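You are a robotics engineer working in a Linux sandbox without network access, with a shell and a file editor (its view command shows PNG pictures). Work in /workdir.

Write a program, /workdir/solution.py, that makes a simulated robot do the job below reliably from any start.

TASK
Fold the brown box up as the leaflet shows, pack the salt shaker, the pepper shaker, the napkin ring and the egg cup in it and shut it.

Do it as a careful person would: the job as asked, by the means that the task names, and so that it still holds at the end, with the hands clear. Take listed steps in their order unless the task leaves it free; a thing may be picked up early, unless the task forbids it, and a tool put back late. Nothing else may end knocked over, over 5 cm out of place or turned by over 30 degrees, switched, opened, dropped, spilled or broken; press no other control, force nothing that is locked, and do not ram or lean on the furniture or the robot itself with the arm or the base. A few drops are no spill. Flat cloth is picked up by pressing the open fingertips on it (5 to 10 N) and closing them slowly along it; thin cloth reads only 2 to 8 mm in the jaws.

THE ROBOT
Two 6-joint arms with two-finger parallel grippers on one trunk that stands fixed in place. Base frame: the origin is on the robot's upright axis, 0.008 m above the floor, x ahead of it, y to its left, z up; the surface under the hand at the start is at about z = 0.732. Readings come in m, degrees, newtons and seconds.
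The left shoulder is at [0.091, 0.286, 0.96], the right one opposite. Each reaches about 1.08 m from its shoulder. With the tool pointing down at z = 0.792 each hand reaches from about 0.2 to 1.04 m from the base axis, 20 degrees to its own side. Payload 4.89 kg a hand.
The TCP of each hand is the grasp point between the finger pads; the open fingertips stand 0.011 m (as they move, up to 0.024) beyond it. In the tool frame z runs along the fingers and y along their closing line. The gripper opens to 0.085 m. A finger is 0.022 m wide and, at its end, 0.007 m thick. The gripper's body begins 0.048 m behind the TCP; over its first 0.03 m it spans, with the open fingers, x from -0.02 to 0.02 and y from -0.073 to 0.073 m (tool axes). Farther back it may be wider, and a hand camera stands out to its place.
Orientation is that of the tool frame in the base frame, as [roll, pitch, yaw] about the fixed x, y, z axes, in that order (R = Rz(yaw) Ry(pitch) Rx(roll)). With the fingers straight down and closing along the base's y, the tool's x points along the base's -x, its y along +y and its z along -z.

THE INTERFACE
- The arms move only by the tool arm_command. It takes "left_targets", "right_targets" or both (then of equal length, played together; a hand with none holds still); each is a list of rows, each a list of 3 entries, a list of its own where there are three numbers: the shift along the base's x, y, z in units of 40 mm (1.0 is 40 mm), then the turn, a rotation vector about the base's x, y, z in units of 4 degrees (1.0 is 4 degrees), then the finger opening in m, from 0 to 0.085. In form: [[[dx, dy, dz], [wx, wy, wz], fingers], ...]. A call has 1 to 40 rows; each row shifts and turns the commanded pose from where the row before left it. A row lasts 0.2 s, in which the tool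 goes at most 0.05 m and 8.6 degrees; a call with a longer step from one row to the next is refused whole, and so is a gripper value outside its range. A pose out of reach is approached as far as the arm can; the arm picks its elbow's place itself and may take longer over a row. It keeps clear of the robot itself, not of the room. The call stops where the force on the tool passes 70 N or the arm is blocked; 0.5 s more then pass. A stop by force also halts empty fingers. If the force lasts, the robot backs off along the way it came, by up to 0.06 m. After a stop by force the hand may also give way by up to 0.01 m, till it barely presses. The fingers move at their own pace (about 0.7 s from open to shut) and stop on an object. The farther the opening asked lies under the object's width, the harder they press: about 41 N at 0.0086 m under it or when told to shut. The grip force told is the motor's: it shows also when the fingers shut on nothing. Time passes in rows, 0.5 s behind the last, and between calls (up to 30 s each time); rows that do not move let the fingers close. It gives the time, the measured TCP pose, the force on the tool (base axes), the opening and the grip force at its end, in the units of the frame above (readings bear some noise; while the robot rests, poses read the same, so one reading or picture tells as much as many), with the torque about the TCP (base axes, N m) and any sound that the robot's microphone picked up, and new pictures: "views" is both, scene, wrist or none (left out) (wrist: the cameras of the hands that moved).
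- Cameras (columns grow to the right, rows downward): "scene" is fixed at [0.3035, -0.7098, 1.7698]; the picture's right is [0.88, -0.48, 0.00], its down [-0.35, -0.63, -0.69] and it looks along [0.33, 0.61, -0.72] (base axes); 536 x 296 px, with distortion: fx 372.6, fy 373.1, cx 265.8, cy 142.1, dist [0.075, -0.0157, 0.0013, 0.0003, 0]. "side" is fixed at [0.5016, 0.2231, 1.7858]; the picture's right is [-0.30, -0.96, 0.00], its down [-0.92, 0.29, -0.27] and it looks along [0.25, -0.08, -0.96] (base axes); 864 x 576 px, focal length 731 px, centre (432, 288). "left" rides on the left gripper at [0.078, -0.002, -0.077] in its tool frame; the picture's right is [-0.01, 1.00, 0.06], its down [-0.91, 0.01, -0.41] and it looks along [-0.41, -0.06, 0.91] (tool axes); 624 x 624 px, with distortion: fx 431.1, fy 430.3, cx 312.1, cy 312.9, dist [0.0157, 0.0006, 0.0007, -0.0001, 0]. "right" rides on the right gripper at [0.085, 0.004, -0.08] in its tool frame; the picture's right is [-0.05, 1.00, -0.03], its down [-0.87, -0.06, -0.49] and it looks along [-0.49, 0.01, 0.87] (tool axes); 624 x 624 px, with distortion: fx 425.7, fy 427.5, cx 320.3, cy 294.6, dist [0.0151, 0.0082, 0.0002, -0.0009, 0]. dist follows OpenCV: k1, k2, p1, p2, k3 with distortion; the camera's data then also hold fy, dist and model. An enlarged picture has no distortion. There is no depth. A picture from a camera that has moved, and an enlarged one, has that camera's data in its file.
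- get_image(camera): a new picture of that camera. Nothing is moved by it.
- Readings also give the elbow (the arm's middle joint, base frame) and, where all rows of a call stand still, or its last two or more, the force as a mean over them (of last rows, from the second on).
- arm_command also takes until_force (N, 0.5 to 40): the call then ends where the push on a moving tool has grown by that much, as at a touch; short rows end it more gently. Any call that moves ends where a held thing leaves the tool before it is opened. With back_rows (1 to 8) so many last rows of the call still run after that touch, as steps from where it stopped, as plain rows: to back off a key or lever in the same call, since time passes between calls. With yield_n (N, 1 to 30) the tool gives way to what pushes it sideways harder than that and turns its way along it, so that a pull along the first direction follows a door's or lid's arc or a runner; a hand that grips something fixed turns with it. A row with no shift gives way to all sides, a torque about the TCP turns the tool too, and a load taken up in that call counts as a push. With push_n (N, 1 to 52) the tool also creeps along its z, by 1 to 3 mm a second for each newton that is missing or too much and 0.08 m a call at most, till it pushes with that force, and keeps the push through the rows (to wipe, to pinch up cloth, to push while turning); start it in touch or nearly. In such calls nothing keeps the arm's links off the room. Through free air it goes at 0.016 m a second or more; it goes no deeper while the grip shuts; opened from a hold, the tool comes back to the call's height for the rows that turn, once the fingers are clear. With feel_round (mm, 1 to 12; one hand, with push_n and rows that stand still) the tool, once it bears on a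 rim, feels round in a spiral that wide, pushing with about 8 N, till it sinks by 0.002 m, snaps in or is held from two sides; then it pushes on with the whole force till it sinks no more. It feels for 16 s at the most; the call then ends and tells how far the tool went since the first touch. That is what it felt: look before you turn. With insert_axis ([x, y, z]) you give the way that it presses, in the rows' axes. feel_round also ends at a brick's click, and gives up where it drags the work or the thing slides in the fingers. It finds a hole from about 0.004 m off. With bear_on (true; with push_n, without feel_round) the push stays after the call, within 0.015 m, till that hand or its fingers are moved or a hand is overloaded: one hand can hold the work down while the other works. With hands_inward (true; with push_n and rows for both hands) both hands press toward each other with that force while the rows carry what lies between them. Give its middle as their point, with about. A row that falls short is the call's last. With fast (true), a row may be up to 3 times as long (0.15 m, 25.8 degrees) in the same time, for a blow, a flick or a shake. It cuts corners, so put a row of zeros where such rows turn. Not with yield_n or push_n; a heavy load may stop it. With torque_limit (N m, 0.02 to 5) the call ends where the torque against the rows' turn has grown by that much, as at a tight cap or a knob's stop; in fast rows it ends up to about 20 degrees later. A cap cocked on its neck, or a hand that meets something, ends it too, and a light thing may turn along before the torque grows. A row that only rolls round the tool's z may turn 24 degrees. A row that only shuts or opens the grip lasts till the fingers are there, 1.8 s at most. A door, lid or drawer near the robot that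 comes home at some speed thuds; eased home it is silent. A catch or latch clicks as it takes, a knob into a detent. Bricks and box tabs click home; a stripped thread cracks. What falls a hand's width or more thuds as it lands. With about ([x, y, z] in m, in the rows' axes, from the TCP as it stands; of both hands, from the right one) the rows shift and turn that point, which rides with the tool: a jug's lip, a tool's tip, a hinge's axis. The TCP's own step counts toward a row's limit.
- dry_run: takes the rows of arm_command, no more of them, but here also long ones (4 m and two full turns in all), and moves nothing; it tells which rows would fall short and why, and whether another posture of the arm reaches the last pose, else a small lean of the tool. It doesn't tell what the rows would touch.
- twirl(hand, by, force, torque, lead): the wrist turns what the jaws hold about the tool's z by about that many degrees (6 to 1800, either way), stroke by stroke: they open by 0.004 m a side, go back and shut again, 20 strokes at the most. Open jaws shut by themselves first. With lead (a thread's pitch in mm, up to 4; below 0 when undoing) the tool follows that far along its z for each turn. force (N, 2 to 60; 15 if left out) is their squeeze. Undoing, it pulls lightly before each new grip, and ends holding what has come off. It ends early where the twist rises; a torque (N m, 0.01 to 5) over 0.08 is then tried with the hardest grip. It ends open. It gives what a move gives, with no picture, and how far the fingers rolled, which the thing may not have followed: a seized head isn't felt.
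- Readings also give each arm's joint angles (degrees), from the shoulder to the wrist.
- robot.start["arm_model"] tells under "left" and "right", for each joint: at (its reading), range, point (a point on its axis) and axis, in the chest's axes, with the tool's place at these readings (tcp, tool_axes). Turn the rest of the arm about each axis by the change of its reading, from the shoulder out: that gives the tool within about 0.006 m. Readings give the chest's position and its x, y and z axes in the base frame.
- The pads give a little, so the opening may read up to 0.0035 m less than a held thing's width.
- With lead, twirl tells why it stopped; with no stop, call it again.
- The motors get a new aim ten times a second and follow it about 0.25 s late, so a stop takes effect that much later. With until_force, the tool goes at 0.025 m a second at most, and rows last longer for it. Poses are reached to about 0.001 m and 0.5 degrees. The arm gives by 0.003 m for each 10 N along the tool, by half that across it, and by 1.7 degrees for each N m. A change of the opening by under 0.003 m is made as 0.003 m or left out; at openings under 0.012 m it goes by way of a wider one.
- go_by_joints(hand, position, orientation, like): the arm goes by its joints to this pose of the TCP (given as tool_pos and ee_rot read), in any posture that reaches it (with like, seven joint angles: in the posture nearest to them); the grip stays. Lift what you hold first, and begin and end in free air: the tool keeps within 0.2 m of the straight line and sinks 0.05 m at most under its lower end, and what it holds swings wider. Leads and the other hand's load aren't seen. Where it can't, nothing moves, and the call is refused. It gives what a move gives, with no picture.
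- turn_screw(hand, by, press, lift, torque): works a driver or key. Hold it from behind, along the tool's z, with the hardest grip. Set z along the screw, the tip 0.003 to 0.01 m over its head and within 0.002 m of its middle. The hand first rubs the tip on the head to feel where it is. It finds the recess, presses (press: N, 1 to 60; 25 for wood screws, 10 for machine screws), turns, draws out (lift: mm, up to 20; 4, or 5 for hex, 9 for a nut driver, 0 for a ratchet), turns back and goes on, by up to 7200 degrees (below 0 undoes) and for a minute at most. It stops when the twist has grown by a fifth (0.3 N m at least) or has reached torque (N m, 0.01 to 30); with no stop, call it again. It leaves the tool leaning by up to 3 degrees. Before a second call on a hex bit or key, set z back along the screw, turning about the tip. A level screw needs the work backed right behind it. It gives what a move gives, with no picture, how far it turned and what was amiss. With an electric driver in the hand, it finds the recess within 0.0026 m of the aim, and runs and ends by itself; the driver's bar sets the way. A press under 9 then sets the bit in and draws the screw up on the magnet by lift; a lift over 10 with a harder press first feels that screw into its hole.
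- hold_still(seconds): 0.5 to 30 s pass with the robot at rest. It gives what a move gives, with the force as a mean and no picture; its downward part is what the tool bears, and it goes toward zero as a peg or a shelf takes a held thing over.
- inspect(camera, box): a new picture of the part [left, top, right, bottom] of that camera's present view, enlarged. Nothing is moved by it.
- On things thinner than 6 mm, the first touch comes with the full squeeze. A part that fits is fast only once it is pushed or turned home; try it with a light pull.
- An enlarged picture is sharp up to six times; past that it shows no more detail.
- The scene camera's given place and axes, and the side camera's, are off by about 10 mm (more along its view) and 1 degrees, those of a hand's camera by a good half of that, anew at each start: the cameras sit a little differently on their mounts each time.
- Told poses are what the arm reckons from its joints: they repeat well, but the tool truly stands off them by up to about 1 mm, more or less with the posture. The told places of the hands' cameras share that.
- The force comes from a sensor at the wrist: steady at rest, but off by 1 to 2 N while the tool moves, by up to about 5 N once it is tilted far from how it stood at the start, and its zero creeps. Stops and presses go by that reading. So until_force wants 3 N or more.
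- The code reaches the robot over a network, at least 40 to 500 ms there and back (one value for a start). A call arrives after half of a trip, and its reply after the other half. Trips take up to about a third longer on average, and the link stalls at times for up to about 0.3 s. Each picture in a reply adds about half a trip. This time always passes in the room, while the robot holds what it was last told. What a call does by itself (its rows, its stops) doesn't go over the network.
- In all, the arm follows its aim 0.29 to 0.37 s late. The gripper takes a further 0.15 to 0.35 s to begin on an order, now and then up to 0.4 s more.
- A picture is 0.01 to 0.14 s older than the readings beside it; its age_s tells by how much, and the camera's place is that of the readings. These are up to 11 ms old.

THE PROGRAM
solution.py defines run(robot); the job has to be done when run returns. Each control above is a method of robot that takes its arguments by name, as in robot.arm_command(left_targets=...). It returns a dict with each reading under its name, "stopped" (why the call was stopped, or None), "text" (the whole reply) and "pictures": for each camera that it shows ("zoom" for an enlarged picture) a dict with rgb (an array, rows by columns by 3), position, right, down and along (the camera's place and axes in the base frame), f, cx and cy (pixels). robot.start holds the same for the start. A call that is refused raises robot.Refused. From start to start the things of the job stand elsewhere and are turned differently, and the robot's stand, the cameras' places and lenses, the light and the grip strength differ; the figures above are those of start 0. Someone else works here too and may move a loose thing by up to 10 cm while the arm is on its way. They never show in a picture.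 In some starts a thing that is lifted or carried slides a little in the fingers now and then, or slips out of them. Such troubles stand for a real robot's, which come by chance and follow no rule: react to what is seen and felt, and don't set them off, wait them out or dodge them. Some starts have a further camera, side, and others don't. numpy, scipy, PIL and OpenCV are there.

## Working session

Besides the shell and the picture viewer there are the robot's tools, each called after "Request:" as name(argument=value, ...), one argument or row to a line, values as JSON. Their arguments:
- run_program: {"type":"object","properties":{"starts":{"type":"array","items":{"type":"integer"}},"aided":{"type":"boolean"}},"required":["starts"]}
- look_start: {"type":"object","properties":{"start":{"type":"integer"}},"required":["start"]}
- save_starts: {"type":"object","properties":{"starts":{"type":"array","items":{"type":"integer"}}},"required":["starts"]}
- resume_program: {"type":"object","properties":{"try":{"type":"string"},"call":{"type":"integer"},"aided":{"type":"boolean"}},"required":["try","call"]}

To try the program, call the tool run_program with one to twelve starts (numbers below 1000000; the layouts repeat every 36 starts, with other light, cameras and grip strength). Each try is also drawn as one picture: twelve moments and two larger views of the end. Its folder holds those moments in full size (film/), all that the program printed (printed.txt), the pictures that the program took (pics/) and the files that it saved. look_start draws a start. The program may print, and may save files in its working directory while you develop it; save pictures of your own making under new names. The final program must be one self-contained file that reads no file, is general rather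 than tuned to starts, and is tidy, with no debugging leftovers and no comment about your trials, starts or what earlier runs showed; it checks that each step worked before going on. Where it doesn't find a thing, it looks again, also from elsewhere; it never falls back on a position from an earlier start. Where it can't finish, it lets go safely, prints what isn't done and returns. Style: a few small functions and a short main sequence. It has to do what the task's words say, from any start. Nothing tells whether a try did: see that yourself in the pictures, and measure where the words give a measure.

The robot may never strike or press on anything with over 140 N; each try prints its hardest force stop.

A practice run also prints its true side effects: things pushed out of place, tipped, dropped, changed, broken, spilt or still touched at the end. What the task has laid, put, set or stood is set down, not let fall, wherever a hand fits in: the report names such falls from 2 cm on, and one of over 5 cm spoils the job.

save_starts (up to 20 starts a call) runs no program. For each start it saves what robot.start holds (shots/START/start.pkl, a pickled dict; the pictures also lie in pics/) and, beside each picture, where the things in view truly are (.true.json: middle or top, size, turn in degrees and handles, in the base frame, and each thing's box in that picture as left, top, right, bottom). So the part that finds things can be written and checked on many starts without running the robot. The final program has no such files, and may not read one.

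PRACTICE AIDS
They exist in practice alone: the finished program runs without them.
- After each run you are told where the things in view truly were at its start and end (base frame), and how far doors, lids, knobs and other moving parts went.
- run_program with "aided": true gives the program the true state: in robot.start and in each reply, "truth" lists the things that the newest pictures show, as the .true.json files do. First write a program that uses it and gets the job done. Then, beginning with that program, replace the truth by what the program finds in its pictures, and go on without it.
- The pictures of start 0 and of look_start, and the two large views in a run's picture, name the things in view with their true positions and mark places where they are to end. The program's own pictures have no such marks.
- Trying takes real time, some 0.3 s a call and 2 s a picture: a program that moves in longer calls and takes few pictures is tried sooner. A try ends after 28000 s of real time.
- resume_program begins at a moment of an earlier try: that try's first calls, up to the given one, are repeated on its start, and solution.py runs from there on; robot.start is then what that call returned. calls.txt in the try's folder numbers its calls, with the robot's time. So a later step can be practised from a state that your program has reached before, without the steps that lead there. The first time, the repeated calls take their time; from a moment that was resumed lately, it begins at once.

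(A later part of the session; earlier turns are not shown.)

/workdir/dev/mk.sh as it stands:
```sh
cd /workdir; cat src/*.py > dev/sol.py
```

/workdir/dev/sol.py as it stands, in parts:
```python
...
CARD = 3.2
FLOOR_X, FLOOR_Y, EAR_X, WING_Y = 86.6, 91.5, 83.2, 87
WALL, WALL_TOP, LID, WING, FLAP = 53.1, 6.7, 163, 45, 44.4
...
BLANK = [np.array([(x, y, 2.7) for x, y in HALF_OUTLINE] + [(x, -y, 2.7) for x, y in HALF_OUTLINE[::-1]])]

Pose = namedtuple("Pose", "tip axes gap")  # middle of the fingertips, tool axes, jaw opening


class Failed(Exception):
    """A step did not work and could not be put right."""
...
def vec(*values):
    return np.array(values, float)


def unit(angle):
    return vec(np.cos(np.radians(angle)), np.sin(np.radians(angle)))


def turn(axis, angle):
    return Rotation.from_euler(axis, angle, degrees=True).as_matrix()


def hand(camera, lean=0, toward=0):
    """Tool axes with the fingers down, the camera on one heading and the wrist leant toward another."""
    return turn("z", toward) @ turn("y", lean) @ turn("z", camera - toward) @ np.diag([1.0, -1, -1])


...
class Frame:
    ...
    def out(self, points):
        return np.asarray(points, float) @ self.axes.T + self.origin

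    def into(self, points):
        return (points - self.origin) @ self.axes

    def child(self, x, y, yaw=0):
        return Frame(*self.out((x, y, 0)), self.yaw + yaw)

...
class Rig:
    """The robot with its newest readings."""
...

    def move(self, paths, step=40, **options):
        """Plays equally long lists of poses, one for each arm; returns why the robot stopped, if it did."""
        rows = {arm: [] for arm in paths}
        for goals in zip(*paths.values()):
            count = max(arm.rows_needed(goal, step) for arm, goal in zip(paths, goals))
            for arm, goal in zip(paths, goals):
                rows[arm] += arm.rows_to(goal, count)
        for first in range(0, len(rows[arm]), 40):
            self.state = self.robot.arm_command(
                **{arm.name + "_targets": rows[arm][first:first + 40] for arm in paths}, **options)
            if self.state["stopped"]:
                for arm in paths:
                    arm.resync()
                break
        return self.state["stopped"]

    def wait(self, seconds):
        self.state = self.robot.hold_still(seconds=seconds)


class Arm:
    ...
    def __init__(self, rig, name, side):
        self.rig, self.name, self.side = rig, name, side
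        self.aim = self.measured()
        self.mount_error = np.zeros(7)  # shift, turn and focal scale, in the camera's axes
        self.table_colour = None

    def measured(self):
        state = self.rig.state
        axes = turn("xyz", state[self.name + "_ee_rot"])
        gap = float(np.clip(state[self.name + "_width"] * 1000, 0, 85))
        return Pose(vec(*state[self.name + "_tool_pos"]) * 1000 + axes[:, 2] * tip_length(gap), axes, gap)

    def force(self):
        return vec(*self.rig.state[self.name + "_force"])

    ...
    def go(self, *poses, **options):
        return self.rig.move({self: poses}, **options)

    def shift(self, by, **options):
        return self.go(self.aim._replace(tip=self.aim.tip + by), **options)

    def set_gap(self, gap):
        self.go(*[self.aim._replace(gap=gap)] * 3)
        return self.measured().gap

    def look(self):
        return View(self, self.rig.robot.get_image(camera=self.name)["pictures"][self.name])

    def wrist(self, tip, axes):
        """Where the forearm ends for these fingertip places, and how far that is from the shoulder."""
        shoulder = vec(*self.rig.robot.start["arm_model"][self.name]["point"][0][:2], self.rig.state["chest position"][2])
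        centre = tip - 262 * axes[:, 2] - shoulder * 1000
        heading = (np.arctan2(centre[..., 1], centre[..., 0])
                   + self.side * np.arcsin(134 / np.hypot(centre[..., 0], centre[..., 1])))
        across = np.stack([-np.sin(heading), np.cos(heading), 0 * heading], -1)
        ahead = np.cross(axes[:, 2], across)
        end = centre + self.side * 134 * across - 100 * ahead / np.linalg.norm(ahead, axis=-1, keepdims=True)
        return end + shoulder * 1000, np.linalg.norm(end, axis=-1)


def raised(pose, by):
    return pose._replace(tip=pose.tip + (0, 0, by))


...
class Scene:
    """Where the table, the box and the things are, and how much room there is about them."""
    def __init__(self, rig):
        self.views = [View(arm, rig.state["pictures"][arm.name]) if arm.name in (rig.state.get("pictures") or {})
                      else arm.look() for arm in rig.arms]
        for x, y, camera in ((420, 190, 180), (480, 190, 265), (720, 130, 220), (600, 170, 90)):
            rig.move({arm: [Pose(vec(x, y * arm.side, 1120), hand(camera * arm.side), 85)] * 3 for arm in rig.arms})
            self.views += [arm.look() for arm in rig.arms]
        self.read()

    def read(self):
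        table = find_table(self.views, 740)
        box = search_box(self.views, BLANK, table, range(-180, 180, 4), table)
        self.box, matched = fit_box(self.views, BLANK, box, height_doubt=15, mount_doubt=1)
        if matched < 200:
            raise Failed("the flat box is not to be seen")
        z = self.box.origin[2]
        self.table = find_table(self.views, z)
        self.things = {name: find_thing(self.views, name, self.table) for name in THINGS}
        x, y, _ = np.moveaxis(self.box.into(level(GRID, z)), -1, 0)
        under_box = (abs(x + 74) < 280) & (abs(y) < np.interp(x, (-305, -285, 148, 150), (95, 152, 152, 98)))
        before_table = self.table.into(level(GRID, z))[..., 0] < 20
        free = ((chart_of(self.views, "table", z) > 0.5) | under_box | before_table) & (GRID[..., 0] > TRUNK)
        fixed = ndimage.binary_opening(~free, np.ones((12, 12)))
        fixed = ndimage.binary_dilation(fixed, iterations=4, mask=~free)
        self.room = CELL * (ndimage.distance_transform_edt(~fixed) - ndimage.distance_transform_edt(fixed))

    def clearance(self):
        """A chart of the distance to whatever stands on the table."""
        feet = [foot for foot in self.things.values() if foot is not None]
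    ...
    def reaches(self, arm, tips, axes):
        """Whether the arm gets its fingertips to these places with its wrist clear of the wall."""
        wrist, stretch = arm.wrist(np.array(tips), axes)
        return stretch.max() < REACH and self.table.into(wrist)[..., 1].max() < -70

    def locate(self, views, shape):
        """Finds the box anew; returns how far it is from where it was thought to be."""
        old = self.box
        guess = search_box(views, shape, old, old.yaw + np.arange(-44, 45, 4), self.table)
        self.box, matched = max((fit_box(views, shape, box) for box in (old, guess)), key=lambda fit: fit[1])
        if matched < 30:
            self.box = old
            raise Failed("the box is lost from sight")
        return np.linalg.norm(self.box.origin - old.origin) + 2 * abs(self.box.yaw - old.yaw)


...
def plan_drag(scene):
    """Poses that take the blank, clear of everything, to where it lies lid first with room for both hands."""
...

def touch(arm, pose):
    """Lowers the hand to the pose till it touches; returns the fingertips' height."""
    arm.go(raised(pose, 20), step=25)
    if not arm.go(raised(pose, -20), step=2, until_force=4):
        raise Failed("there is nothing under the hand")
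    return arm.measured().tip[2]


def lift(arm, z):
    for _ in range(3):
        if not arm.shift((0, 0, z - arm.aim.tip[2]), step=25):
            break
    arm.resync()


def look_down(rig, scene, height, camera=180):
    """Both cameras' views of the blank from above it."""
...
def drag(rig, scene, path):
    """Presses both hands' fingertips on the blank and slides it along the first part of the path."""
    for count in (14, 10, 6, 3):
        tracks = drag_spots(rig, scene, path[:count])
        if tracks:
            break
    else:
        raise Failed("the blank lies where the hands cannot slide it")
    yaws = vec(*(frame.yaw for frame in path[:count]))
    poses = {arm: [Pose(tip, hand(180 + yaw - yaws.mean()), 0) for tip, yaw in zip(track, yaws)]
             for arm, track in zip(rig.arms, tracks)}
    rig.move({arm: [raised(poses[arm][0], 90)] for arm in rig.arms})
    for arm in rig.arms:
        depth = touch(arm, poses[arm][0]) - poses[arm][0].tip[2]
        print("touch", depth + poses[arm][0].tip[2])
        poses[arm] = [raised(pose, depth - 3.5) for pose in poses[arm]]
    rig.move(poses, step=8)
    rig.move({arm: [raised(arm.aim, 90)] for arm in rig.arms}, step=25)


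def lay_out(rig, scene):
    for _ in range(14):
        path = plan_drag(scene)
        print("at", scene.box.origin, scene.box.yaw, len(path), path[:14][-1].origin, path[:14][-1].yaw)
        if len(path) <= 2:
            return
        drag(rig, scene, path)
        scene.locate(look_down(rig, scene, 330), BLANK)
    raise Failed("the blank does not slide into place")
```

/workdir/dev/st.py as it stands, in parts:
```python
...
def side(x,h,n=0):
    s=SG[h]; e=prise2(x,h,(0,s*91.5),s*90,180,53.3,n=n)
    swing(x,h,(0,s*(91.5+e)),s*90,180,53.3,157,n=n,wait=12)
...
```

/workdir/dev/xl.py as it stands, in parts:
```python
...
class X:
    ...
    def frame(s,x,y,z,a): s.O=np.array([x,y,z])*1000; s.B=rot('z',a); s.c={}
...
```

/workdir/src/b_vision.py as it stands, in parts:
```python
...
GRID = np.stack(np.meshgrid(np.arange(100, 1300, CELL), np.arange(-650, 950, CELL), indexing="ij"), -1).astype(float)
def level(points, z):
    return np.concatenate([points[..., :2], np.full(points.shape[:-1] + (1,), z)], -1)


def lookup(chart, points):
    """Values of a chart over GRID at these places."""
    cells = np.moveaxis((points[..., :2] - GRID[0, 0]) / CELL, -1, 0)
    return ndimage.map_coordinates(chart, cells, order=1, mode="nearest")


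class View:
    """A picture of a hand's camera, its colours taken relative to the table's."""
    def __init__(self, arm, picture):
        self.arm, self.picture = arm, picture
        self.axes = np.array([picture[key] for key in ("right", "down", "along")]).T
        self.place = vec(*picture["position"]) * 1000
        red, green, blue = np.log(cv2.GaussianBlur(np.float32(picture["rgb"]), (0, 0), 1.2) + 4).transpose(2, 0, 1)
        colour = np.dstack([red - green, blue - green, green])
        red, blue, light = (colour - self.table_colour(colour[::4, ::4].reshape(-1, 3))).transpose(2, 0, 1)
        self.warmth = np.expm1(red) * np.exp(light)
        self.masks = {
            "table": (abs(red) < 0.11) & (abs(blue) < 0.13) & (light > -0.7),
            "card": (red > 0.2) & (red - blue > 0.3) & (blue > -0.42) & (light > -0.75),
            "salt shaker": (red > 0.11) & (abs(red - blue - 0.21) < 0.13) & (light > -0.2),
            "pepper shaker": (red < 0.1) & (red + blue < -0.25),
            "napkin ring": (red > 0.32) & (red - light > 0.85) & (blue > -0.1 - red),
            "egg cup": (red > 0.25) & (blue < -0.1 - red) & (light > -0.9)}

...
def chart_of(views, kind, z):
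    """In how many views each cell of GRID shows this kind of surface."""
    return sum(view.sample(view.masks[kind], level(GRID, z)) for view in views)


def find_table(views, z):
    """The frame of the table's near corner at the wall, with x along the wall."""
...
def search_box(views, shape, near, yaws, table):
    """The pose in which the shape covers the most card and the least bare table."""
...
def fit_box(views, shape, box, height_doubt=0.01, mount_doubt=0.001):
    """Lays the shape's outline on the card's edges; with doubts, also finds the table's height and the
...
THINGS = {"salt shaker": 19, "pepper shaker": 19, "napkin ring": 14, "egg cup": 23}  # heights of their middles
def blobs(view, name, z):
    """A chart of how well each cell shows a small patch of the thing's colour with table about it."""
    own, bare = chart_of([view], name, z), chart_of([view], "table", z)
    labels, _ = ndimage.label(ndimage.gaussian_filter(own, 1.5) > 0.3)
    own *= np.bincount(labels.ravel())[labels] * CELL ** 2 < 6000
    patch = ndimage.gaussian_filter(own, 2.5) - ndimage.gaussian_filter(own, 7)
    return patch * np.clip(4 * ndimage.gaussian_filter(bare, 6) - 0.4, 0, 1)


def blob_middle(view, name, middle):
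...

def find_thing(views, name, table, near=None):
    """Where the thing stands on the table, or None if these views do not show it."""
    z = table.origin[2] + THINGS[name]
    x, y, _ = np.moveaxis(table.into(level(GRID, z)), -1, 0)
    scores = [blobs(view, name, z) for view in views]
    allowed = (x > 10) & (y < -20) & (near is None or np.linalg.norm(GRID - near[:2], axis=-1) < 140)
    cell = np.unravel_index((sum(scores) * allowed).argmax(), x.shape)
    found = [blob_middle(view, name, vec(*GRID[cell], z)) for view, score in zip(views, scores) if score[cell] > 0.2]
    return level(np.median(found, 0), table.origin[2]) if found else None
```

View /workdir/dev/a.png

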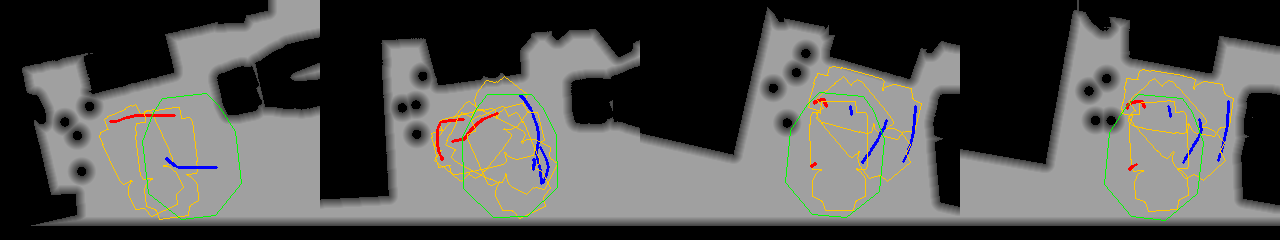

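```bash
cd /workdir && python - <<'EOF'
p='src/a_core.py'; s=open(p).read()
s=s.replace('''
Pose = namedtuple''','''RIM = [(-83.2, 92.8), (88.2, 92.8), (88.2, -92.8), (-83.2, -92.8)]
TRAY = [np.array([(*corner, 0.5) for corner in RIM])] + [
    np.array([(*a, 0.5), (*b, 0.5), (*b, 55), (*a, 55)]) for a, b in zip(RIM, RIM[1:] + RIM[:1])]
BEHIND_TRAY = [np.array([(-80, 80, 0), (-365, 80, 0), (-365, -80, 0), (-80, -80, 0)], float)]

Pose = namedtuple''')
open(p,'w').write(s)
p='src/b_vision.py'; s=open(p).read()
s=s.replace('''    own, bare = chart_of([view], name, z), chart_of([view], "table", z)
''','''    own = chart_of([view], name, z)
''').replace('''    patch = ndimage.gaussian_filter(own, 2.5) - ndimage.gaussian_filter(own, 7)
    return patch * np.clip(4 * ndimage.gaussian_filter(bare, 6) - 0.4, 0, 1)
''','''    return ndimage.gaussian_filter(own, 2.5) - ndimage.gaussian_filter(own, 7)
''').replace("colour with table about it.","colour.")
s=s[:s.index('def find_thing')]+'''def find_thing(views, name, table_z, allowed):
    """The thing's foot within the allowed cells, or None if these views do not show it."""
    z = table_z + THINGS[name]
    scores = [blobs(view, name, z) * allowed for view in views]
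    cell = np.unravel_index(sum(scores).argmax(), allowed.shape)
    found = [blob_middle(view, name, vec(*GRID[cell], z)) for view, score in zip(views, scores) if score[cell] > 0.2]
    return level(np.median(found, 0), table_z) if found else None


'''
open(p,'w').write(s)
p='src/c_place.py'; s=open(p).read()
s=s.replace('''        self.views = [View(arm, rig.state["pictures"][arm.name]) if arm.name in (rig.state.get("pictures") or {})
                      else arm.look() for arm in rig.arms]
''','''        self.views = [arm.look() for arm in rig.arms]
''').replace('''        self.read()

    def read(self):
        table = find_table(self.views, 740)
''','''        self.read(740, 10)

    def read(self, z, doubt):
        table = find_table(self.views, z)
''').replace('height_doubt=15, mount','height_doubt=doubt, mount').replace('''        self.things = {name: find_thing(self.views, name, self.table) for name in THINGS}
''','').replace('''ndimage.distance_transform_edt(fixed))
''','''ndimage.distance_transform_edt(fixed))
        self.open = (self.room > -10) & ~before_table
        self.things = {name: find_thing(self.views, name, z, self.open & ~under_box) for name in THINGS}
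''').replace('def locate(self, views, shape):','def locate(self, views, shape, rest=()):').replace('search_box(views, shape, old,','search_box(views, [*shape, *rest], old,')
s=s.replace('''def touch(arm, pose):
    """Lowers the hand to the pose till it touches; returns the fingertips' height."""
    arm.go(raised(pose, 20), step=25)
    if not arm.go(raised(pose, -20), step=2, until_force=4):''','''def touch(arm, pose, doubt=12):
    """Lowers the hand to the pose till it touches; returns the fingertips' height."""
    arm.go(raised(pose, doubt), step=25)
    if not arm.go(raised(pose, -doubt), step=2, until_force=4):''')
s=s.replace('''        print("touch", depth + poses[arm][0].tip[2])
''','')
s=s[:s.index('def lay_out')]+'''def feel_height(rig, scene, doubt):
    """The table's height, by touching the blank."""
    spots = [scene.box.out((x, y, CARD)) for x, y in ((0, 0), (0, 70), (0, -70), (-200, 0))]
    for spot in spots:
        for arm in rig.arms:
            if scene.reaches(arm, [spot, spot + (0, 0, 150)], hand(180)):
                above = Pose(spot + (0, 0, 150), hand(180), 0)
                aside = Pose(vec(500, min(spot[1] - 300 * arm.side, 220), above.tip[2] + 100), hand(180), 0)
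                rig.move({arm: [above], rig.other(arm): [aside]})
                z = touch(arm, raised(above, -150), doubt) - CARD
                lift(arm, above.tip[2])
                return z
    raise Failed("the blank is out of reach")


def lay_out(rig, scene):
    """Slides the blank till its lid points at the robot, and measures the cameras' mounts on it."""
    scene.read(feel_height(rig, scene, 38), 0.01)
    for _ in range(14):
        scene.locate(look_down(rig, scene, 330), BLANK)
        path = plan_drag(scene)
        print("at", scene.box.origin, scene.box.yaw, len(path), path[:14][-1].origin, path[:14][-1].yaw)  #D
        if len(path) > 2:
            drag(rig, scene, path)
            continue
        scene.box.origin[2] = scene.table.origin[2] = feel_height(rig, scene, 12)
        views = [view for height, camera in ((150, 180), (150, 90), (350, 90), (350, 180))
                 for view in look_down(rig, scene, height, camera)]
        if scene.locate(views[-2:], BLANK) < 10:
            scene.box, _ = fit_box(views, BLANK, scene.box, mount_doubt=1)
            print("cal", scene.box.origin, scene.box.yaw, *[a.mount_error * ([1] * 6 + [100]) for a in rig.arms])  #D
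            return
    raise Failed("the blank does not slide into place")


'''
open(p,'w').write(s)
p='src/a_core.py'; s=open(p).read()
s=s.replace('''    def move(self, paths''','''    def other(self, arm):
        return self.right if arm is self.left else self.left

    def move(self, paths''')
open(p,'w').write(s)
EOF
cat > src/d_fold.py <<'EOF'
# ---------------------------------------------------------------- folding

class Crease:
    """An arm at work on a panel: places are how far out from the crease, and how high."""

    def __init__(self, arm, frame, length, camera=90):
        self.arm, self.frame, self.length, self.camera = arm, frame, length, camera * arm.side

    def pose(self, out, z, lean, gap):
        """Puts the inner edge of the outer fingertip at this place, with the wrist leant outward."""
        cos, sin = unit(lean)
        return self.frame.pose((out - cos * gap / 2, 0, z + sin * gap / 2), hand(self.camera, lean), gap)

    def felt(self, lean):
        tip, _, gap = self.arm.measured()
        return self.frame.into(tip)[::2] + unit(-lean) * gap / 2


def park(arm, box, x=0, camera=180):
    lift(arm, max(box.origin[2] + 110, arm.aim.tip[2]))
    arm.go(box.pose((x, 200 * arm.side, 130), box.axes.T @ arm.aim.axes, arm.aim.gap),
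           box.pose((x, 200 * arm.side, 130), hand(camera * arm.side), arm.aim.gap))


def hold(arm, box, x):
    """Presses the card on the table, on the arm's own side, till the hand is next moved."""
    pose = box.pose((x, 45 * arm.side, 8), hand(90 * arm.side, 25, 90 * arm.side), 0)
    arm.go(pose._replace(tip=box.out((x, 130 * arm.side, 120))), raised(pose, 100))
    touch(arm, pose, 8)
    arm.go(arm.aim, arm.aim, push_n=38, bear_on=True, insert_axis=[0, 0, -1])


def prise(crease, top, back=15):
    """Feels for the flat panel's edge, lifts it by that edge and lets it spring back.
    Returns whether the panel came along; the crease's place is corrected by what was felt."""
    arm, length = crease.arm, crease.length

    def at(out, z):
        return crease.pose(out, z, 8, 45)

    def load():
        return (arm.force() - free) @ crease.frame.axes
    arm.go(at(length + 7, 90))
    arm.go(at(length + 6, 5), step=25)
    free = arm.force()
    for z in (-1.5, -3, -4.5, -6):
        arm.go(at(length + 6, z), step=3)
        if load()[2] > 2:
            break
    z = crease.felt(8)[1]
    arm.go(at(length + 5, z - 1))
    for overlap in (4, 6.5, 9, 12):
        arm.go(at(length - overlap, z - 1), step=3)
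        if load()[0] > 6:
            break
    else:
        arm.go(at(length + 6, 8), step=10)
        return False
    print("edge", crease.felt(8)[0] - length, z)  #D
    crease.frame = crease.frame.child(crease.felt(8)[0] - length, 0)
    arm.go(*[at(*(length - 6) * unit(angle) + (0, z - 0.5 * (angle == 0))) for angle in np.linspace(0, top, 12)])
    lifted = np.linalg.norm(load()) > 3
    arm.go(*[at(*(length + 5) * unit(angle)) for angle in np.linspace(top, back, 4)], step=10)
    return lifted


def swing(crease, top, seconds):
    """Gets under the prised panel, bends it over and holds it till the crease has set."""
    arm, length = crease.arm, crease.length

    def at(angle):
        under = np.interp(angle, (14, 35, 65), (0.242 * length - 3, 0.242 * length - 2, 14))
        lean = np.interp(angle, (120, 170), (25, 8))
        edge = vec(0, CARD / 2) + length * unit(angle) + CARD / 2 * unit(angle - 90)
        return crease.pose(*edge - under * unit(max(90 - lean, angle)), lean, 35)
    arm.go(crease.pose(length + 5, 4, 25, 35), step=10)
    arm.go(*map(at, np.linspace(14, top, 18)), step=8)
    arm.rig.wait(seconds)
    loaded = arm.force()
    arm.go(*map(at, np.linspace(top, 0.55 * top, 5)), step=15)
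    arm.shift(crease.frame.axes @ (8, 0, 50))
    arm.rig.wait(0.5)
    print("swing", np.linalg.norm(loaded - arm.force()))  #D
    return np.linalg.norm(loaded - arm.force()) > 1.5


def fold_panel(name, crease, prised, top, seconds):
    for _ in range(4):
        prise(crease, prised)
        if swing(crease, top, seconds):
            return
    raise Failed(f"the {name} does not fold")


def fold_side(arm, box):
    fold_panel("side", Crease(arm, box.child(0, FLOOR_Y * arm.side, 90 * arm.side), WALL + 0.2), 40, 157, 12)


def fold_wing(arm, box):
    fold_panel("wing", Crease(arm, box.child(-240, WING_Y * arm.side, 90 * arm.side), WING), 46, 165, 10)


def fold_ear(arm, box, end):
    """Sweeps an ear of the standing side inward with the shut fingers; end is 1 in front, -1 at the back."""
    mirror = vec(end, arm.side)

    def at(angle):
        normal = unit(90 - angle)
        finger = CARD / 2 + max(abs(normal) @ (11, 6), abs(normal) @ (7.5, 13))
        place = (vec(EAR_X, 93) + 42 * unit(-angle) + finger * normal) * mirror
        lean = np.interp(angle, (40, 120), (10, 0))
        return box.pose((*place, np.interp(angle, (0, 100), (14, 24))), hand(180, lean, 90 * arm.side), 0)
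    arm.go(raised(at(-30), 70))
    arm.go(at(-30), step=25)
    arm.go(*map(at, np.linspace(-20, 147, 15)), step=12)
    arm.rig.wait(8)
    loaded = arm.force()
    arm.go(*map(at, np.linspace(147, 80, 5)), step=15)
    lift(arm, box.origin[2] + 90)
    arm.rig.wait(0.5)
    print("ear", loaded - arm.force())  #D


def roll_front_wall(arm, box):
    """Stands the front wall up and rolls the inner wall over; ends with the jaws loosely astride both."""
    for _ in range(4):
        if prise(Crease(arm, box.child(143, 15 * arm.side), 53.5), 70, back=24):
            break
    else:
        raise Failed("the inner wall does not lift")
    crease, gap, lean = Crease(arm, box.child(FLOOR_X, 15 * arm.side), WALL), 40, 10
    across, up = unit(-lean), unit(90 - lean)

    def at(wall, bend, gap):
        """The back of the inner finger against the inner wall, bent so far from the front wall."""
        along, normal = unit(wall + bend), unit(wall + bend - 90)
        root = vec(0, CARD / 2) + WALL * unit(wall) + WALL_TOP * unit(wall + bend / 2) + CARD / 2 * normal
        if wall + bend < 90 - lean:
            return crease.pose(*root + 50 * along + (gap + 13) * across - 16 * up, lean, gap)
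        corners = [-gap * across, -(gap + 6) * across, 6 * up - (gap + 13) * across]
        nearest = min(corner @ normal for corner in corners)
        return crease.pose(*root + (34 - corners[1] @ along) * along - nearest * normal, lean, gap)
    start = at(0, 24, 0)
    start = start._replace(tip=start.tip + box.axes @ (8, 0, 0))
    arm.go(raised(arm.aim, 30), raised(start, 35))
    arm.go(start, step=20)
    arm.go(*[at(wall, np.interp(wall, (0, 15, 86), (24, 42, 50)), np.interp(wall, (20, 60), (0, gap)))
             for wall in np.linspace(0, 86, 16)], step=10)
    arm.go(*[at(86, bend, gap) for bend in np.linspace(55, 100, 8)], step=10)
    arm.go(crease.pose(2, 40, 5, gap), *[crease.pose(2, z, 0, narrower) for z, narrower in
                                         ((32, 40), (26, 38), (22, 34), (21, 28), (20, 22), (20, 16), (20, 10))], step=4)


def lock_tabs(arm, box):
    """Presses the rolled wall's top till its tabs are heard to click into the floor."""
    axes = hand(90 * arm.side, 20, 90 * arm.side)
    lift(arm, box.origin[2] + 80)
    arm.go(box.pose((-20, 70 * arm.side, 85), axes, 0), box.pose((81, 65 * arm.side, 85), axes, 0))
    arm.go(box.pose((81, 62 * arm.side, 64), axes, 0), step=10)
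    clicked = False
    for _ in range(10):
        stopped = arm.shift((0, 0, -3), step=1.5)
        clicked |= "click" in arm.rig.state["text"]
        if stopped or arm.force()[2] > (35 if clicked else 50):
            break
    lift(arm, box.origin[2] + 100)
    if not clicked:
        raise Failed("the tabs did not click into their slots")


def side_grip(arm, box, x, lean):
    """Takes hold of the side wall."""
    pose = box.pose((x, 92 * arm.side, 30), hand(180, lean), 30)
    arm.go(pose._replace(tip=pose.tip - 90 * pose.axes[:, 2]))
    arm.go(pose, step=20)
    if arm.set_gap(0) < 0.8:
        raise Failed("the side wall is not between the fingers")
    return arm.aim


def let_go(arm, gap=30):
    arm.set_gap(gap)
    arm.shift(-70 * arm.aim.axes[:, 2])


def about_back_crease(box, pose, angle):
    """The pose turned about the back wall's crease; positive angles raise the lid's end."""
    axis = box.out((-FLOOR_X, 0, CARD / 2))
    spin = box.axes @ turn("y", angle) @ box.axes.T
    return Pose(axis + spin @ (pose.tip - axis), spin @ pose.axes, pose.gap)


def fold_back_wall(arm, box, way):
    """Stands the tray on its back wall, sliding it ahead by way, and leaves it leaning on the lid,
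    which the other hand then holds down. Returns the box's new frame."""
    grip = side_grip(arm, box, -35, 35)
    park(arm.rig.other(arm), box, way - 220, 90)

    def at(angle, share):
        pose = about_back_crease(box, grip, -angle)
        return pose._replace(tip=pose.tip + box.axes @ (way * share, 0, 0))
    arm.go(at(0, 0.6), *[at(angle, min(0.6 + angle / 50, 1)) for angle in range(5, 91, 5)], step=12)
    arm.rig.wait(6)
    arm.go(*[at(angle, 1) for angle in np.linspace(90, 25, 12)])
    box = box.child(way, 0)
    hold(arm.rig.other(arm), box, -220)
    let_go(arm)
    return box


def change_hands(arm, box, x, camera=180):
    """The arm takes over holding the card down, and the other one makes ready."""
    park(arm, box, x, 90)
    hold(arm, box, x)
    park(arm.rig.other(arm), box, x, camera)


def find_tray(rig, scene):
    moved = scene.locate(look_down(rig, scene, 260, 90), TRAY, BEHIND_TRAY)
    print("tray", scene.box.origin, scene.box.yaw, moved)  #D
    return scene.box


def slide_tray(rig, scene, goal):
    arm = rig.left
    park(rig.right, scene.box, 0, 90)
    side_grip(arm, scene.box, 0, 0)
    arm.go(goal.pose((0, 92, 30), hand(180), 0), step=12)
    let_go(arm)
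    scene.box = goal


def fold_tray(rig, scene):
    left, right, box = rig.left, rig.right, scene.box
    rig.move({arm: [box.pose((0, 200 * arm.side, 130), hand(camera), 0)] for arm, camera in ((left, 180), (right, -90))})
    hold(right, box, 0)
    fold_side(left, box)
    change_hands(left, box, 0)
    fold_side(right, box)
    fold_ear(right, box, 1)
    change_hands(right, box, -45)
    fold_ear(left, box, 1)
    park(left, box, 120, 90)
    roll_front_wall(left, box)
    lock_tabs(right, box)
    park(right, box, 0, 90)
    let_go(left, 40)


def fold_lid(rig, scene):
    left, right, home = rig.left, rig.right, scene.box
    box = find_tray(rig, scene)
    park(right, box)
    hold(left, box, 30)
    fold_ear(right, box, -1)
    change_hands(right, box, 30)
    fold_ear(left, box, -1)
    scene.box = box = fold_back_wall(left, box, 390 - scene.table.into(box.origin)[0])
    park(left, box, -220)
    fold_wing(left, box)
    change_hands(left, box, -220)
    fold_wing(right, box)
    park(right, box, -300, 90)
    fold_panel("flap", Crease(right, box.child(-302.6, -45, 180), FLAP, camera=-90), 46, 106, 5)
    park(right, box, -100, 90)
    left.go(*[about_back_crease(box, left.aim, angle) for angle in range(3, 55, 3)])
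    lift(left, box.origin[2] + 220)
    find_tray(rig, scene)
    slide_tray(rig, scene, home)


EOF
cat > src/e_pack.py <<'EOF'
# ---------------------------------------------------------------- packing

SLOTS = [(-8 + x, y) for y in (-35, 35) for x in (30, -30)]
GRIP_HEIGHT = {"salt shaker": 14, "pepper shaker": 14, "napkin ring": 10, "egg cup": 20}
Grasp = namedtuple("Grasp", "foot camera lean")


def grasp_pose(grasp, height, gap):
    """Fingers about an upright thing, with the wrist leant away from the camera's side."""
    axes = hand(grasp.camera, grasp.lean, grasp.camera + 180)
    return Pose(grasp.foot + (0, 0, height + 10) + 10 * axes[:, 2], axes, gap)


def hand_points(pose):
    """Points on the outside of the fingers, the gripper's body and its camera."""
    finger = ((0, 11, 0), (0, 11, 6), (6, 11, 13), (20, 11, 0), (20, 11, 13), (36, 11, 0), (36, 11, 14),
              (42, 14, 26), (47, 14, 32), (55, 16, 0), (60, 18, 36), (80, 20, 40))
    points = [(x * wide, y * (pose.gap / 2 + out), -back) for back, wide, out in finger for x in (-1, 0, 1) for y in (-1, 1)]
    points += [(x, y, z) for x, z in ((100, -105), (100, -140), (-58, -105), (-58, -145)) for y in (-25, 25)]
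    return pose.tip + np.array(points) @ pose.axes.T


def gap_to_things(points, feet):
    return min([np.hypot(np.maximum(np.linalg.norm((points - foot)[:, :2], axis=1), 0),
                         2 * np.maximum(points[:, 2] - foot[2] - 42, 0)).min() - 23 for foot in feet], default=99)


def can_take(arm, scene, grasp, pose):
    """Whether the arm reaches the grasp and the place above it, within the turn of its wrist."""
    x, y, _ = arm.wrist(pose.tip, pose.axes)[0] - arm.shoulder
    return (abs(grasp.camera - 180 - np.degrees(np.arctan2(y, x))) < 165
            and scene.reaches(arm, [pose.tip, pose.tip + (0, 0, 90)], pose.axes))


def plan_pick(arm, scene, name):
    others = [foot for other, foot in scene.things.items() if other != name and foot is not None]

    def merit(grasp):
        pose = grasp_pose(grasp, GRIP_HEIGHT[name], 62)
        points = hand_points(pose)
        room = min(gap_to_things(points, others), lookup(scene.room, points).min(), 15)
        return room - 0.25 * grasp.lean - 0.01 * abs(grasp.camera - 180) - 1000 * (not can_take(arm, scene, grasp, pose))
    best = max((Grasp(scene.things[name], camera, lean) for camera in range(10, 341, 10) for lean in range(0, 46, 5)),
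               key=merit)
    print("pick", name, best, merit(best))  #D
    if merit(best) < -500:
        raise Failed(f"the {name} is out of reach")
    return best


def plan_put(arm, scene, name, held, gap, packed):
    """The free place in the tray, and the turn of the hand, that leave the opening fingers the most room."""
    box = scene.box
    others = [box.out((*place, CARD)) for place in packed.values()]

    def merit(grasp):
        pose = grasp_pose(grasp, GRIP_HEIGHT[name], gap)
        points = hand_points(pose)
        x, y, z = box.into(points).T
        walls = np.maximum(np.min([78 - x, x + 81, 89 - abs(y)], 0), z - 57).min()
        free = min([np.linalg.norm(grasp.foot - foot) - 46 for foot in others], default=99)
        room = min(walls, gap_to_things(points, others), 3 * free, 6)
        return room - 0.005 * abs(grasp.camera - held.camera) - 1000 * (not can_take(arm, scene, grasp, pose))
    best = max((Grasp(box.out((*slot, CARD)), camera, held.lean) for slot in SLOTS for camera in range(10, 321, 10)),
               key=merit)
    print("put", name, box.into(best.foot), best[1:], merit(best))  #D
    return best


def look_for(rig, scene, name, views, near):
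    allowed = scene.open & (near is None or np.linalg.norm(GRID - near[:2], axis=-1) < 130)
    scene.things[name] = find_thing(views, name, scene.table.origin[2], allowed)
    return scene.things[name]


def look_about(rig, scene, names):
    """Looks over the table's left half from above and finds these things anew."""
    views = []
    y = min(scene.table.out((450, 0, 0))[1] - 260, 380)
    for x, aside, camera in ((450, 0, 180), (700, 0, 180), (700, 80, 240), (450, 80, 260)):
        rig.left.go(*[Pose(vec(x, y - aside, scene.table.origin[2] + 330), hand(camera), 85)] * 3)
        views.append(rig.left.look())
    for name in names:
        look_for(rig, scene, name, views, None)


def pick(rig, scene, name):
    """Hovers over the thing till it is seen right below, then takes it; returns the grasp, or None."""
    arm, height = rig.left, GRIP_HEIGHT[name]
    arm.go(scene.box.pose((0, 150, 150), hand(180), 85))
    grasp = plan_pick(arm, scene, name)
    for _ in range(3):
        arm.go(*[raised(grasp_pose(grasp, height, 85), 90)] * 3)
        foot = look_for(rig, scene, name, [arm.look()], grasp.foot)
        print("seen", foot)  #D
        if foot is None or np.linalg.norm(foot - grasp.foot) > 20:
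            return None
        settled, grasp = np.linalg.norm(foot - grasp.foot) < 4, grasp._replace(foot=foot)
        if settled:
            break
    pose = grasp_pose(grasp, height, 62)
    arm.go(*[raised(pose, 45)] * 2, step=25)
    if arm.go(pose, step=5, until_force=6) or not 25 < arm.set_gap(20) < 56:
        arm.set_gap(62)
        lift(arm, pose.tip[2] + 90)
        return None
    return grasp


def put(rig, scene, name, held, packed):
    """Carries the held thing into the tray and sets it down; returns whether it got there."""
    arm, height = rig.left, GRIP_HEIGHT[name]
    gap = arm.measured().gap + 9

    def carry(*grasps):
        arm.go(*[raised(grasp_pose(grasp, height, 20), 78) for grasp in grasps], step=20)
        return arm.measured().gap > 25
    goal = plan_put(arm, scene, name, held, gap, packed)
    now = held._replace(foot=goal.foot)
    holding = carry(held, now)
    for _ in range(3):
        if holding and scene.locate([arm.look(), rig.right.look()], TRAY, BEHIND_TRAY) > 3:
            goal = plan_put(arm, scene, name, held, gap, packed)
        print("tray", scene.box.origin, scene.box.yaw)  #D
        if not holding or now is goal:
            break
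        holding = carry(*[goal._replace(camera=camera) for camera in np.linspace(now.camera, goal.camera, 6)])
        now = goal
    if holding:
        pose = grasp_pose(goal, height, 20)
        arm.go(raised(pose, -6), step=3, until_force=4)
        holding = arm.measured().gap > 25
        print("down", arm.measured().tip - pose.tip)  #D
    arm.set_gap(gap)
    lift(arm, scene.box.origin[2] + 110)
    if holding:
        packed[name] = scene.box.into(goal.foot)[:2]
        scene.things[name] = goal.foot
    return holding


def pack(rig, scene):
    packed = {}
    box = find_tray(rig, scene)
    rig.right.go(box.pose((0, -330, 330), hand(-90), 85))
    for name in THINGS:
        for attempt in range(6):
            if attempt or scene.things[name] is None:
                rig.left.go(scene.box.pose((0, 150, 200), hand(180), 85))
                look_about(rig, scene, [other for other in THINGS if other not in packed])
            held = scene.things[name] is not None and pick(rig, scene, name)
            if held and put(rig, scene, name, held, packed):
                break
        else:
            raise Failed(f"the {name} could not be packed")
    rig.left.go(scene.box.pose((0, 150, 200), hand(180), 85))


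# ---------------------------------------------------------------- shutting

def sweep_pose(back, angle):
    """Shut fingertips behind the lid, when it stands at this angle from lying open."""
    wall = np.interp(angle, (0, 45, 110), (0, 45, 90))
    along = np.interp(angle, (30, 65, 100, 150), (150, 145, 125, 48))
    place = vec(0, CARD / 2) + WALL * unit(wall) + along * unit(angle) + 4.6 * unit(angle - 90)
    return back.pose(*place, np.interp(angle, (60, 120), (22, 32)), 0)


def tuck_pose(front, rise, bend):
    """One fingertip on the lid, which rises by so much, and the other on its flap, which is so far bent."""
    corner = vec(-FLOOR_X, CARD / 2 + WALL) + LID * unit(rise)
    place = corner + 27 * unit(rise - bend) + CARD / 2 * unit(rise - bend + 90)
    depth = (corner - place) @ unit(rise + 90) + CARD / 2
    return front.pose(*place, np.degrees(np.arcsin(depth / 70)) - rise, 70)


def close_lid(rig, box):
    left, right = rig.left, rig.right
    back, front = Crease(left, box.child(-FLOOR_X, 0, 180), LID, camera=-90), Crease(right, box, FLAP)
    start = sweep_pose(back, 20)
    start = start._replace(tip=start.tip - box.axes @ (45, 0, 0))
    rig.move({left: [raised(start, 150)], right: [front.pose(115, 110, 15, 0)]})
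    right.go(front.pose(108, 36, 15, 0), front.pose(100, 34, 15, 0), step=20)
    left.go(start)
    left.go(*[sweep_pose(back, angle) for angle in np.linspace(20, 132, 22)], step=20)
    right.go(front.pose(135, 70, 10, 0), front.pose(140, 170, 5, 0))
    left.go(*[sweep_pose(back, angle) for angle in np.linspace(135, 152, 6)])
    right.go(*[front.pose(98, 150, 0, 70)] * 2)
    right.go(front.pose(98, 115, 0, 70), step=8)
    left.shift(box.axes @ (-25, 0, 30))
    left.go(box.pose((-135, 0, 110), hand(180, 20, 180), 85))
    left.go(*[box.pose((x, 0, 36), hand(180, 20, 180), 85) for x in (-112, -98.5)], step=15)
    right.go(*[tuck_pose(front, *angles) for angles in
               ((28, 55), (28, 70), (26, 88), (23, 102), (21, 110), (17, 110), (14, 108), (11, 104))], step=4)
    right.go(front.pose(80, 68, 3, 70), front.pose(81, 66, -5, 70), front.pose(81, 63.5, -7, 70), step=3)
    rig.wait(10)
    right.shift((0, 0, 20), step=5)
    left.shift(box.axes @ (-20, 0, 0))
    rig.move({arm: [raised(arm.aim, 100)] for arm in rig.arms})


def shut(rig, scene):
    close_lid(rig, find_tray(rig, scene))
    find_tray(rig, scene)


EOF
cat > src/f_main.py <<'EOF'
def run(robot):
    rig = Rig(robot)
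    scene = Scene(rig)
    for step in (lay_out, fold_tray, fold_lid, pack, shut):
        step(rig, scene)
EOF
python - <<'EOF'
p='src/a_core.py'; s=open(p).read()
s=s.replace('''        shoulder = vec(*self.rig.robot.start["arm_model"][self.name]["point"][0][:2], self.rig.state["chest position"][2])
''','').replace('shoulder * 1000','self.shoulder').replace('''        self.aim = self.measured()
''','''        self.shoulder = vec(60, 420 * side, 960)
        self.aim = self.measured()
''')
open(p,'w').write(s)
EOF
sh dev/mk.sh
cat > solution.py <<'EOF'
import sys; sys.path.insert(0,'/workdir/dev')
import sol
from proxy import wrap
run=wrap(sol.run)
EOF
python -c "
import sys; sys.path.insert(0,'dev'); import sol"
```

```text
(no output)
```

Request:
run_program(
  starts=[6],
  aided=true,
)

```text
start 6: the program ran to its end; ended at 354 s after 168 calls; force stops 0; side effects: order box is still touched; picture: runs/033_start6/film.png
truly, at the start (base frame, m): brown box middle [0.791, -0.065, 0.749], turned 171.0 degrees; salt shaker middle [0.906, 0.216, 0.768], turned -48.0 degrees; brown box inside top [0.791, -0.067, 0.751], turned 171.0 degrees; pepper shaker middle [0.695, 0.27, 0.768], turned -36.0 degrees; napkin ring middle [0.847, 0.303, 0.762], turned 51.0 degrees; egg cup middle [0.693, 0.192, 0.768], turned -101.0 degrees; brown box right side middle [0.675, -0.047, 0.749], turned to 0.0 degrees (shut 90.0, open 0.0); brown box right back ear middle [0.657, -0.158, 0.749], turned to 0.0 degrees (shut 90.0, open 0.0); brown box right front ear middle [0.692, 0.064, 0.749], turned to -0.0 degrees (shut 90.0, open 0.0); brown box right lid wing middle [0.65, -0.271, 0.749], turned to 0.0 degrees (shut 90.0, open 0.0); brown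 box back wall middle [0.774, -0.177, 0.749], turned to -0.0 degrees (shut 90.0, open 0.0); brown box front wall middle [0.809, 0.047, 0.749], turned to -0.0 degrees (shut 90.0, open 0.0); brown box lid middle [0.757, -0.284, 0.749], turned to 0.0 degrees (shut 90.0, open 0.0); brown box wall top middle [0.814, 0.076, 0.749], turned to -0.0 degrees (shut 90.0, open 0.0); brown box inner wall middle [0.818, 0.105, 0.749], turned to -0.0 degrees (shut 90.0, open 0.0)
truly, at the end (base frame, m): brown box middle [0.564, -0.03, 0.749], turned 89.0 degrees; salt shaker middle [0.906, 0.216, 0.768], turned -48.0 degrees; brown box inside top [0.562, -0.03, 0.751], turned 89.0 degrees; pepper shaker middle [0.695, 0.27, 0.768], turned -36.0 degrees; napkin ring middle [0.847, 0.303, 0.762], turned 51.0 degrees; egg cup middle [0.693, 0.192, 0.768], turned -101.0 degrees; brown box inner wall middle [0.736, -0.034, 0.749], turned to 0.0 degrees (shut 90.0, open 0.0); brown box wall top middle [0.707, -0.034, 0.749], turned to -0.0 degrees (shut 90.0, open 0.0); brown box left side middle [0.561, -0.125, 0.776], turned to 83.5 degrees (shut 90.0, open 0.0); brown box front wall middle [0.677, -0.033, 0.749], turned to -0.0 degrees (shut 90.0, open 0.0); brown box left back ear middle [0.45, -0.132, 0.774], turned to -20.1 degrees (shut 90.0, open 0.0); brown box back wall middle [0.45, -0.027, 0.749], turned to 0.0 degrees (shut 90.0, open 0.0); brown box right front ear middle [0.65, 0.034, 0.779], turned to 87.1 degrees (shut 90.0, open 0.0); brown box left front ear middle [0.647, -0.098, 0.779], turned to 86.7 degrees (shut 90.0, open 0.0); brown box right side middle [0.566, 0.065, 0.776], turned to 81.9 degrees (shut 90.0, open 0.0); brown box right back ear middle [0.454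, 0.074, 0.774], turned to -12.9 degrees (shut 90.0, open 0.0)
truly, parts that move: brown box right side turns from 90 (shut) to 0 (open) degrees: 0 at the start, 0 to 146.7 on the way, 81.9 at the end; brown box right back ear turns from 90 (shut) to 0 (open) degrees: 0 at the start, -27.9 to 0 on the way, -12.9 at the end; brown box right front ear turns from 90 (shut) to 0 (open) degrees: -0 at the start, -27.9 to 146.8 on the way, 87.1 at the end; brown box right lid wing turns from 90 (shut) to 0 (open) degrees: 0 at the start, 0 to 0 on the way, 0 at the end; brown box back wall turns from 90 (shut) to 0 (open) degrees: -0 at the start, -0 to -0 on the way, 0 at the end; brown box front wall turns from 90 (shut) to 0 (open) degrees: -0 at the start, -0 to -0 on the way, -0 at the end; brown box lid turns from 90 (shut) to 0 (open) degrees: 0 at the start, -0.1 to 0 on the way, -0.1 at the end; brown box wall top turns from 90 (shut) to 0 (open) degrees: -0 at the start, -0 to -0 on the way, -0 at the end
ep(rig, scene)
    ~~~~^^^^^^^^^^^^
  File "/workdir/dev/sol.py", line 805, in fold_tray
    roll_front_wall(left, box)
    ~~~~~~~~~~~~~~~^^^^^^^^^^^
  File "/workdir/dev/sol.py", line 691, in roll_front_wall
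    raise Failed("the inner wall does not lift")
sol.Failed: the inner wall does not lift
```

```bash
cd /workdir && grep -v -E "look_down [lr]|\.look *$|park|__init__|lift" runs/033_start6/log.txt | sed -E 's/^([0-9]+) [0-9]+s [a-z_]+\./\1 /' | cut -c1-150 | head -104
```

```text
0 0s  brown=791,-65,749,171,0 salt=906,216,768,-48,0 pepper=695,270,768,-36,0 napkin=847,303,762,51,0 egg=693,192,768,-101,0 
15 feel_height l 791,-65,891.8 w0 F-0,0,0 r 500,-366,991.4 w0 F-0,-0,0 
16 touch l 791,-65,780.1 w0 F0,-0,0 
17 touch l 791,-65,750.2 w0 F0,-0,1 touch
at [789.9 -65.4 747. ] 81.17813502238745 32 [697.9 -83.4 747. ] 48.17813502238745
22 drag l 757,114,839.8 w0 F0,-0,0 r 790,-392,840.4 w0 F-0,-0,1 folded=698,-566,786,-99,0 folded=705,-561,760,-101,0 
23 touch l 757,114,762.1 w0 F-0,-0,0 folded=698,-566,786,-99,0 
24 touch l 757,114,750.1 w0 F-0,-0,1 touch
25 touch r 790,-392,761.7 w0 F-0,-0,1 
26 touch r 790,-392,750.7 w0 F-0,-1,2 folded=705,-561,760,-101,0 touch
27 drag l 768,85,750.1 w0 F-0,2,6 r 521,-357,750.5 w0 F3,-0,6 brown=712,-86,749,142,0 
28 drag l 768,84,836.3 w0 F-0,0,-1 r 520,-357,837.0 w0 F-0,-0,0 
at [710.1 -86.5 747. ] 51.871211841397 20 [606.5 -38.2 747. ] 12.871211841396999
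32 drag l 768,86,840.4 w0 F0,-0,0 r 649,-338,840.8 w0 F0,-0,1 
33 touch l 769,86,762.3 w0 F0,-0,0 
34 touch l 769,86,750.1 w0 F0,-0,1 touch
35 touch r 649,-337,762.6 w0 F0,-0,1 
36 touch r 649,-337,750.7 w0 F0,0,2 touch
37 drag l 766,62,750.2 w0 F2,1,5 r 425,-217,750.4 w0 F1,-3,7 brown=636,-60,749,113,0 
38 drag l 761,60,750.1 w0 F2,1,6 r 403,-196,750.4 w0 F2,-3,7 brown=626,-54,749,110,0 
39 drag l 760,60,836.2 w0 F0,0,-0 r 401,-195,837.1 w0 F-0,-0,1 
at [623.6 -54.2 747. ] 19.903181034528913 9 [547.9 -24.7 747. ] -4.096818965471087
43 drag l 765,62,840.4 w0 F0,-0,0 r 560,-200,839.9 w0 F0,-1,1 
44 touch l 764,62,762.2 w0 F0,-0,0 
45 touch l 765,62,750.1 w0 F0,-0,1 touch
46 touch r 560,-200,761.9 w0 F-0,-0,1 
47 touch r 560,-200,750.5 w0 F0,-0,1 touch
48 drag l 724,24,750.2 w0 F2,4,6 r 432,-133,750.2 w0 F2,-1,10 brown=558,-30,749,89,0 
49 drag l 723,23,837.1 w0 F-0,0,-0 r 429,-133,837.3 w0 F0,-1,1 
at [555.5 -30.6 747. ] -1.5481484987729246 2 [545.3 -24.5 747. ] -4.548148498772925
53 feel_height l 556,-30,900.5 w0 F0,0,-0 r 499,-331,1000.0 w0 F-1,0,0 
54 touch l 556,-30,762.5 w0 F0,0,0 
55 touch l 556,-30,750.2 w0 F0,0,1 touch
cal [556.4 -30.4 747. ] -1.3941586723112627 [-3.   3.  -7.7 -0.   0.1 -0.1  0.3] [-3.9  0.5  0.2 -0.3 -0.1 -0.2  0.3]
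69 142s fold_tray l 562,170,876.5 w0 F0,0,-0 r 551,-231,876.8 w0 F-0,-0,0 
70 hold r 554,-75,854.7 w0 F0,-0,0 
71 touch r 555,-75,763.2 w0 F1,0,0 
72 touch r 555,-75,755.2 w0 F1,0,2 touch
73 hold r 555,-76,754.5 w0 F-6,-1,29 
74 prise l 559,100,840.3 w46 F0,0,-0 
75 prise l 559,99,755.0 w46 F0,0,-0 
76 prise l 560,99,751.0 w46 F0,-0,5 
77 prise l 560,98,751.2 w46 F0,1,2 
78 prise l 559,91,751.1 w46 F-0,6,2 
79 prise l 559,91,751.0 w47 F0,10,2 
edge -0.649036314271136 0.8530227066573279
80 prise l 559,79,782.7 w47 F-1,12,3 rs=37 
81 prise l 559,95,765.4 w46 F0,-0,0 rs=14 
82 swing l 560,104,758.8 w36 F-0,0,0 
83 swing l 558,11,776.5 w37 F-2,9,14 rs=143 rbe=-16 rfe=-16 
84 wait l 558,10,774.6 w36 F-0,5,10 r 556,-76,754.5 w0 F-5,-2,38 rs=147 rbe=-28 rfe=-28 
85 swing l 558,49,794.9 w36 F0,-0,0 rs=88 rbe=-13 rfe=-13 
86 swing l 559,57,845.3 w36 F-0,0,-0 
87 wait l 559,57,845.0 w36 F-0,-0,-0 r 556,-76,754.4 w0 F-5,-2,38 
swing 11.588787684654509
90 hold l 557,15,854.8 w0 F-0,1,0 
91 touch l 557,15,762.6 w0 F0,0,0 
92 touch l 557,15,754.9 w0 F1,-0,2 touch
93 hold l 557,15,754.2 w0 F-9,0,28 
96 prise r 553,-159,840.0 w46 F0,0,0 
97 prise r 553,-159,755.1 w46 F-0,-0,1 
98 prise r 553,-159,751.2 w46 F-3,-0,7 
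99 prise r 554,-159,751.3 w46 F-1,-2,5 
100 prise r 554,-152,751.4 w47 F-0,-9,4 
edge -0.37758526316518015 0.9821178114883349
101 prise r 554,-139,783.4 w47 F0,-12,4 brown=560,-30,749,89,0 ls=38 
102 prise r 553,-155,765.0 w46 F-0,-0,1 ls=14 
103 swing r 553,-164,758.7 w36 F0,1,1 
104 swing r 556,-72,776.2 w37 F-4,-10,16 ls=144 lbe=-18 lfe=-18 
105 wait l 559,15,754.2 w0 F-6,3,38 r 556,-70,773.2 w36 F-0,-6,10 ls=150 lbe=-41 lfe=-41 
106 swing r 554,-109,794.7 w36 F0,-0,0 ls=89 lbe=-20 lfe=-20 
107 swing r 554,-118,845.4 w36 F0,0,0 
108 wait l 559,15,754.2 w0 F-6,3,38 r 554,-118,845.0 w36 F0,0,0 
swing 10.978615577567146
109 fold_ear r 664,-161,830.9 w0 F0,0,0 
110 fold_ear r 664,-161,761.4 w0 F0,0,1 
111 fold_ear r 612,-87,771.0 w0 F0,1,1 lfe=146 ls=85 
112 wait l 559,15,754.2 w0 F-5,2,38 r 612,-87,771.0 w0 F0,0,1 
113 fold_ear r 658,-86,769.0 w0 F-0,0,0 lfe=87 
115 wait l 560,15,754.2 w0 F-5,2,38 r 658,-86,837.0 w0 F-0,0,0 
ear [0.2 0.5 0.4]
118 hold r 510,-74,855.0 w0 F0,-0,0 
119 touch r 510,-74,763.6 w0 F0,0,1 
120 touch r 510,-74,755.2 w0 F0,0,1 touch
121 hold r 510,-75,754.5 w0 F-8,1,30 
124 fold_ear l 670,96,830.9 w0 F-0,-0,-0 
125 fold_ear l 670,95,761.0 w0 F0,0,0 
126 fold_ear l 615,24,771.1 w0 F1,-0,-0 rfe=147 rs=83 
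127 wait l 615,24,770.9 w0 F1,0,0 r 512,-74,754.4 w0 F-5,0,38 
128 fold_ear l 662,21,768.7 w0 F-0,0,0 rfe=88 
130 wait l 662,22,837.1 w0 F0,-0,-0 r 512,-74,754.4 w0 F-5,0,38 
ear [0.8 0.1 0.1]
133 prise l 737,-20,839.1 w45 F0,0,0 
134 prise l 737,-20,755.0 w45 F0,-0,0 
135 prise l 739,-20,752.1 w45 F2,1,7 
136 prise l 737,-20,753.3 w45 F0,0,4 
137 prise l 729,-20,753.4 w45 F3,0,5 
138 prise l 726,-20,753.5 w45 F3,0,5 
139 prise l 724,-20,753.7 w45 F2,1,4 
140 prise l 721,-20,753.5 w45 F2,0,3 
141 prise l 736,-20,757.6 w45 F-0,0,0 
142 prise l 737,-20,839.6 w45 F-0,0,0 
143 prise l 737,-20,755.1 w45 F0,0,1 
144 prise l 739,-20,752.1 w45 F2,1,6 
```

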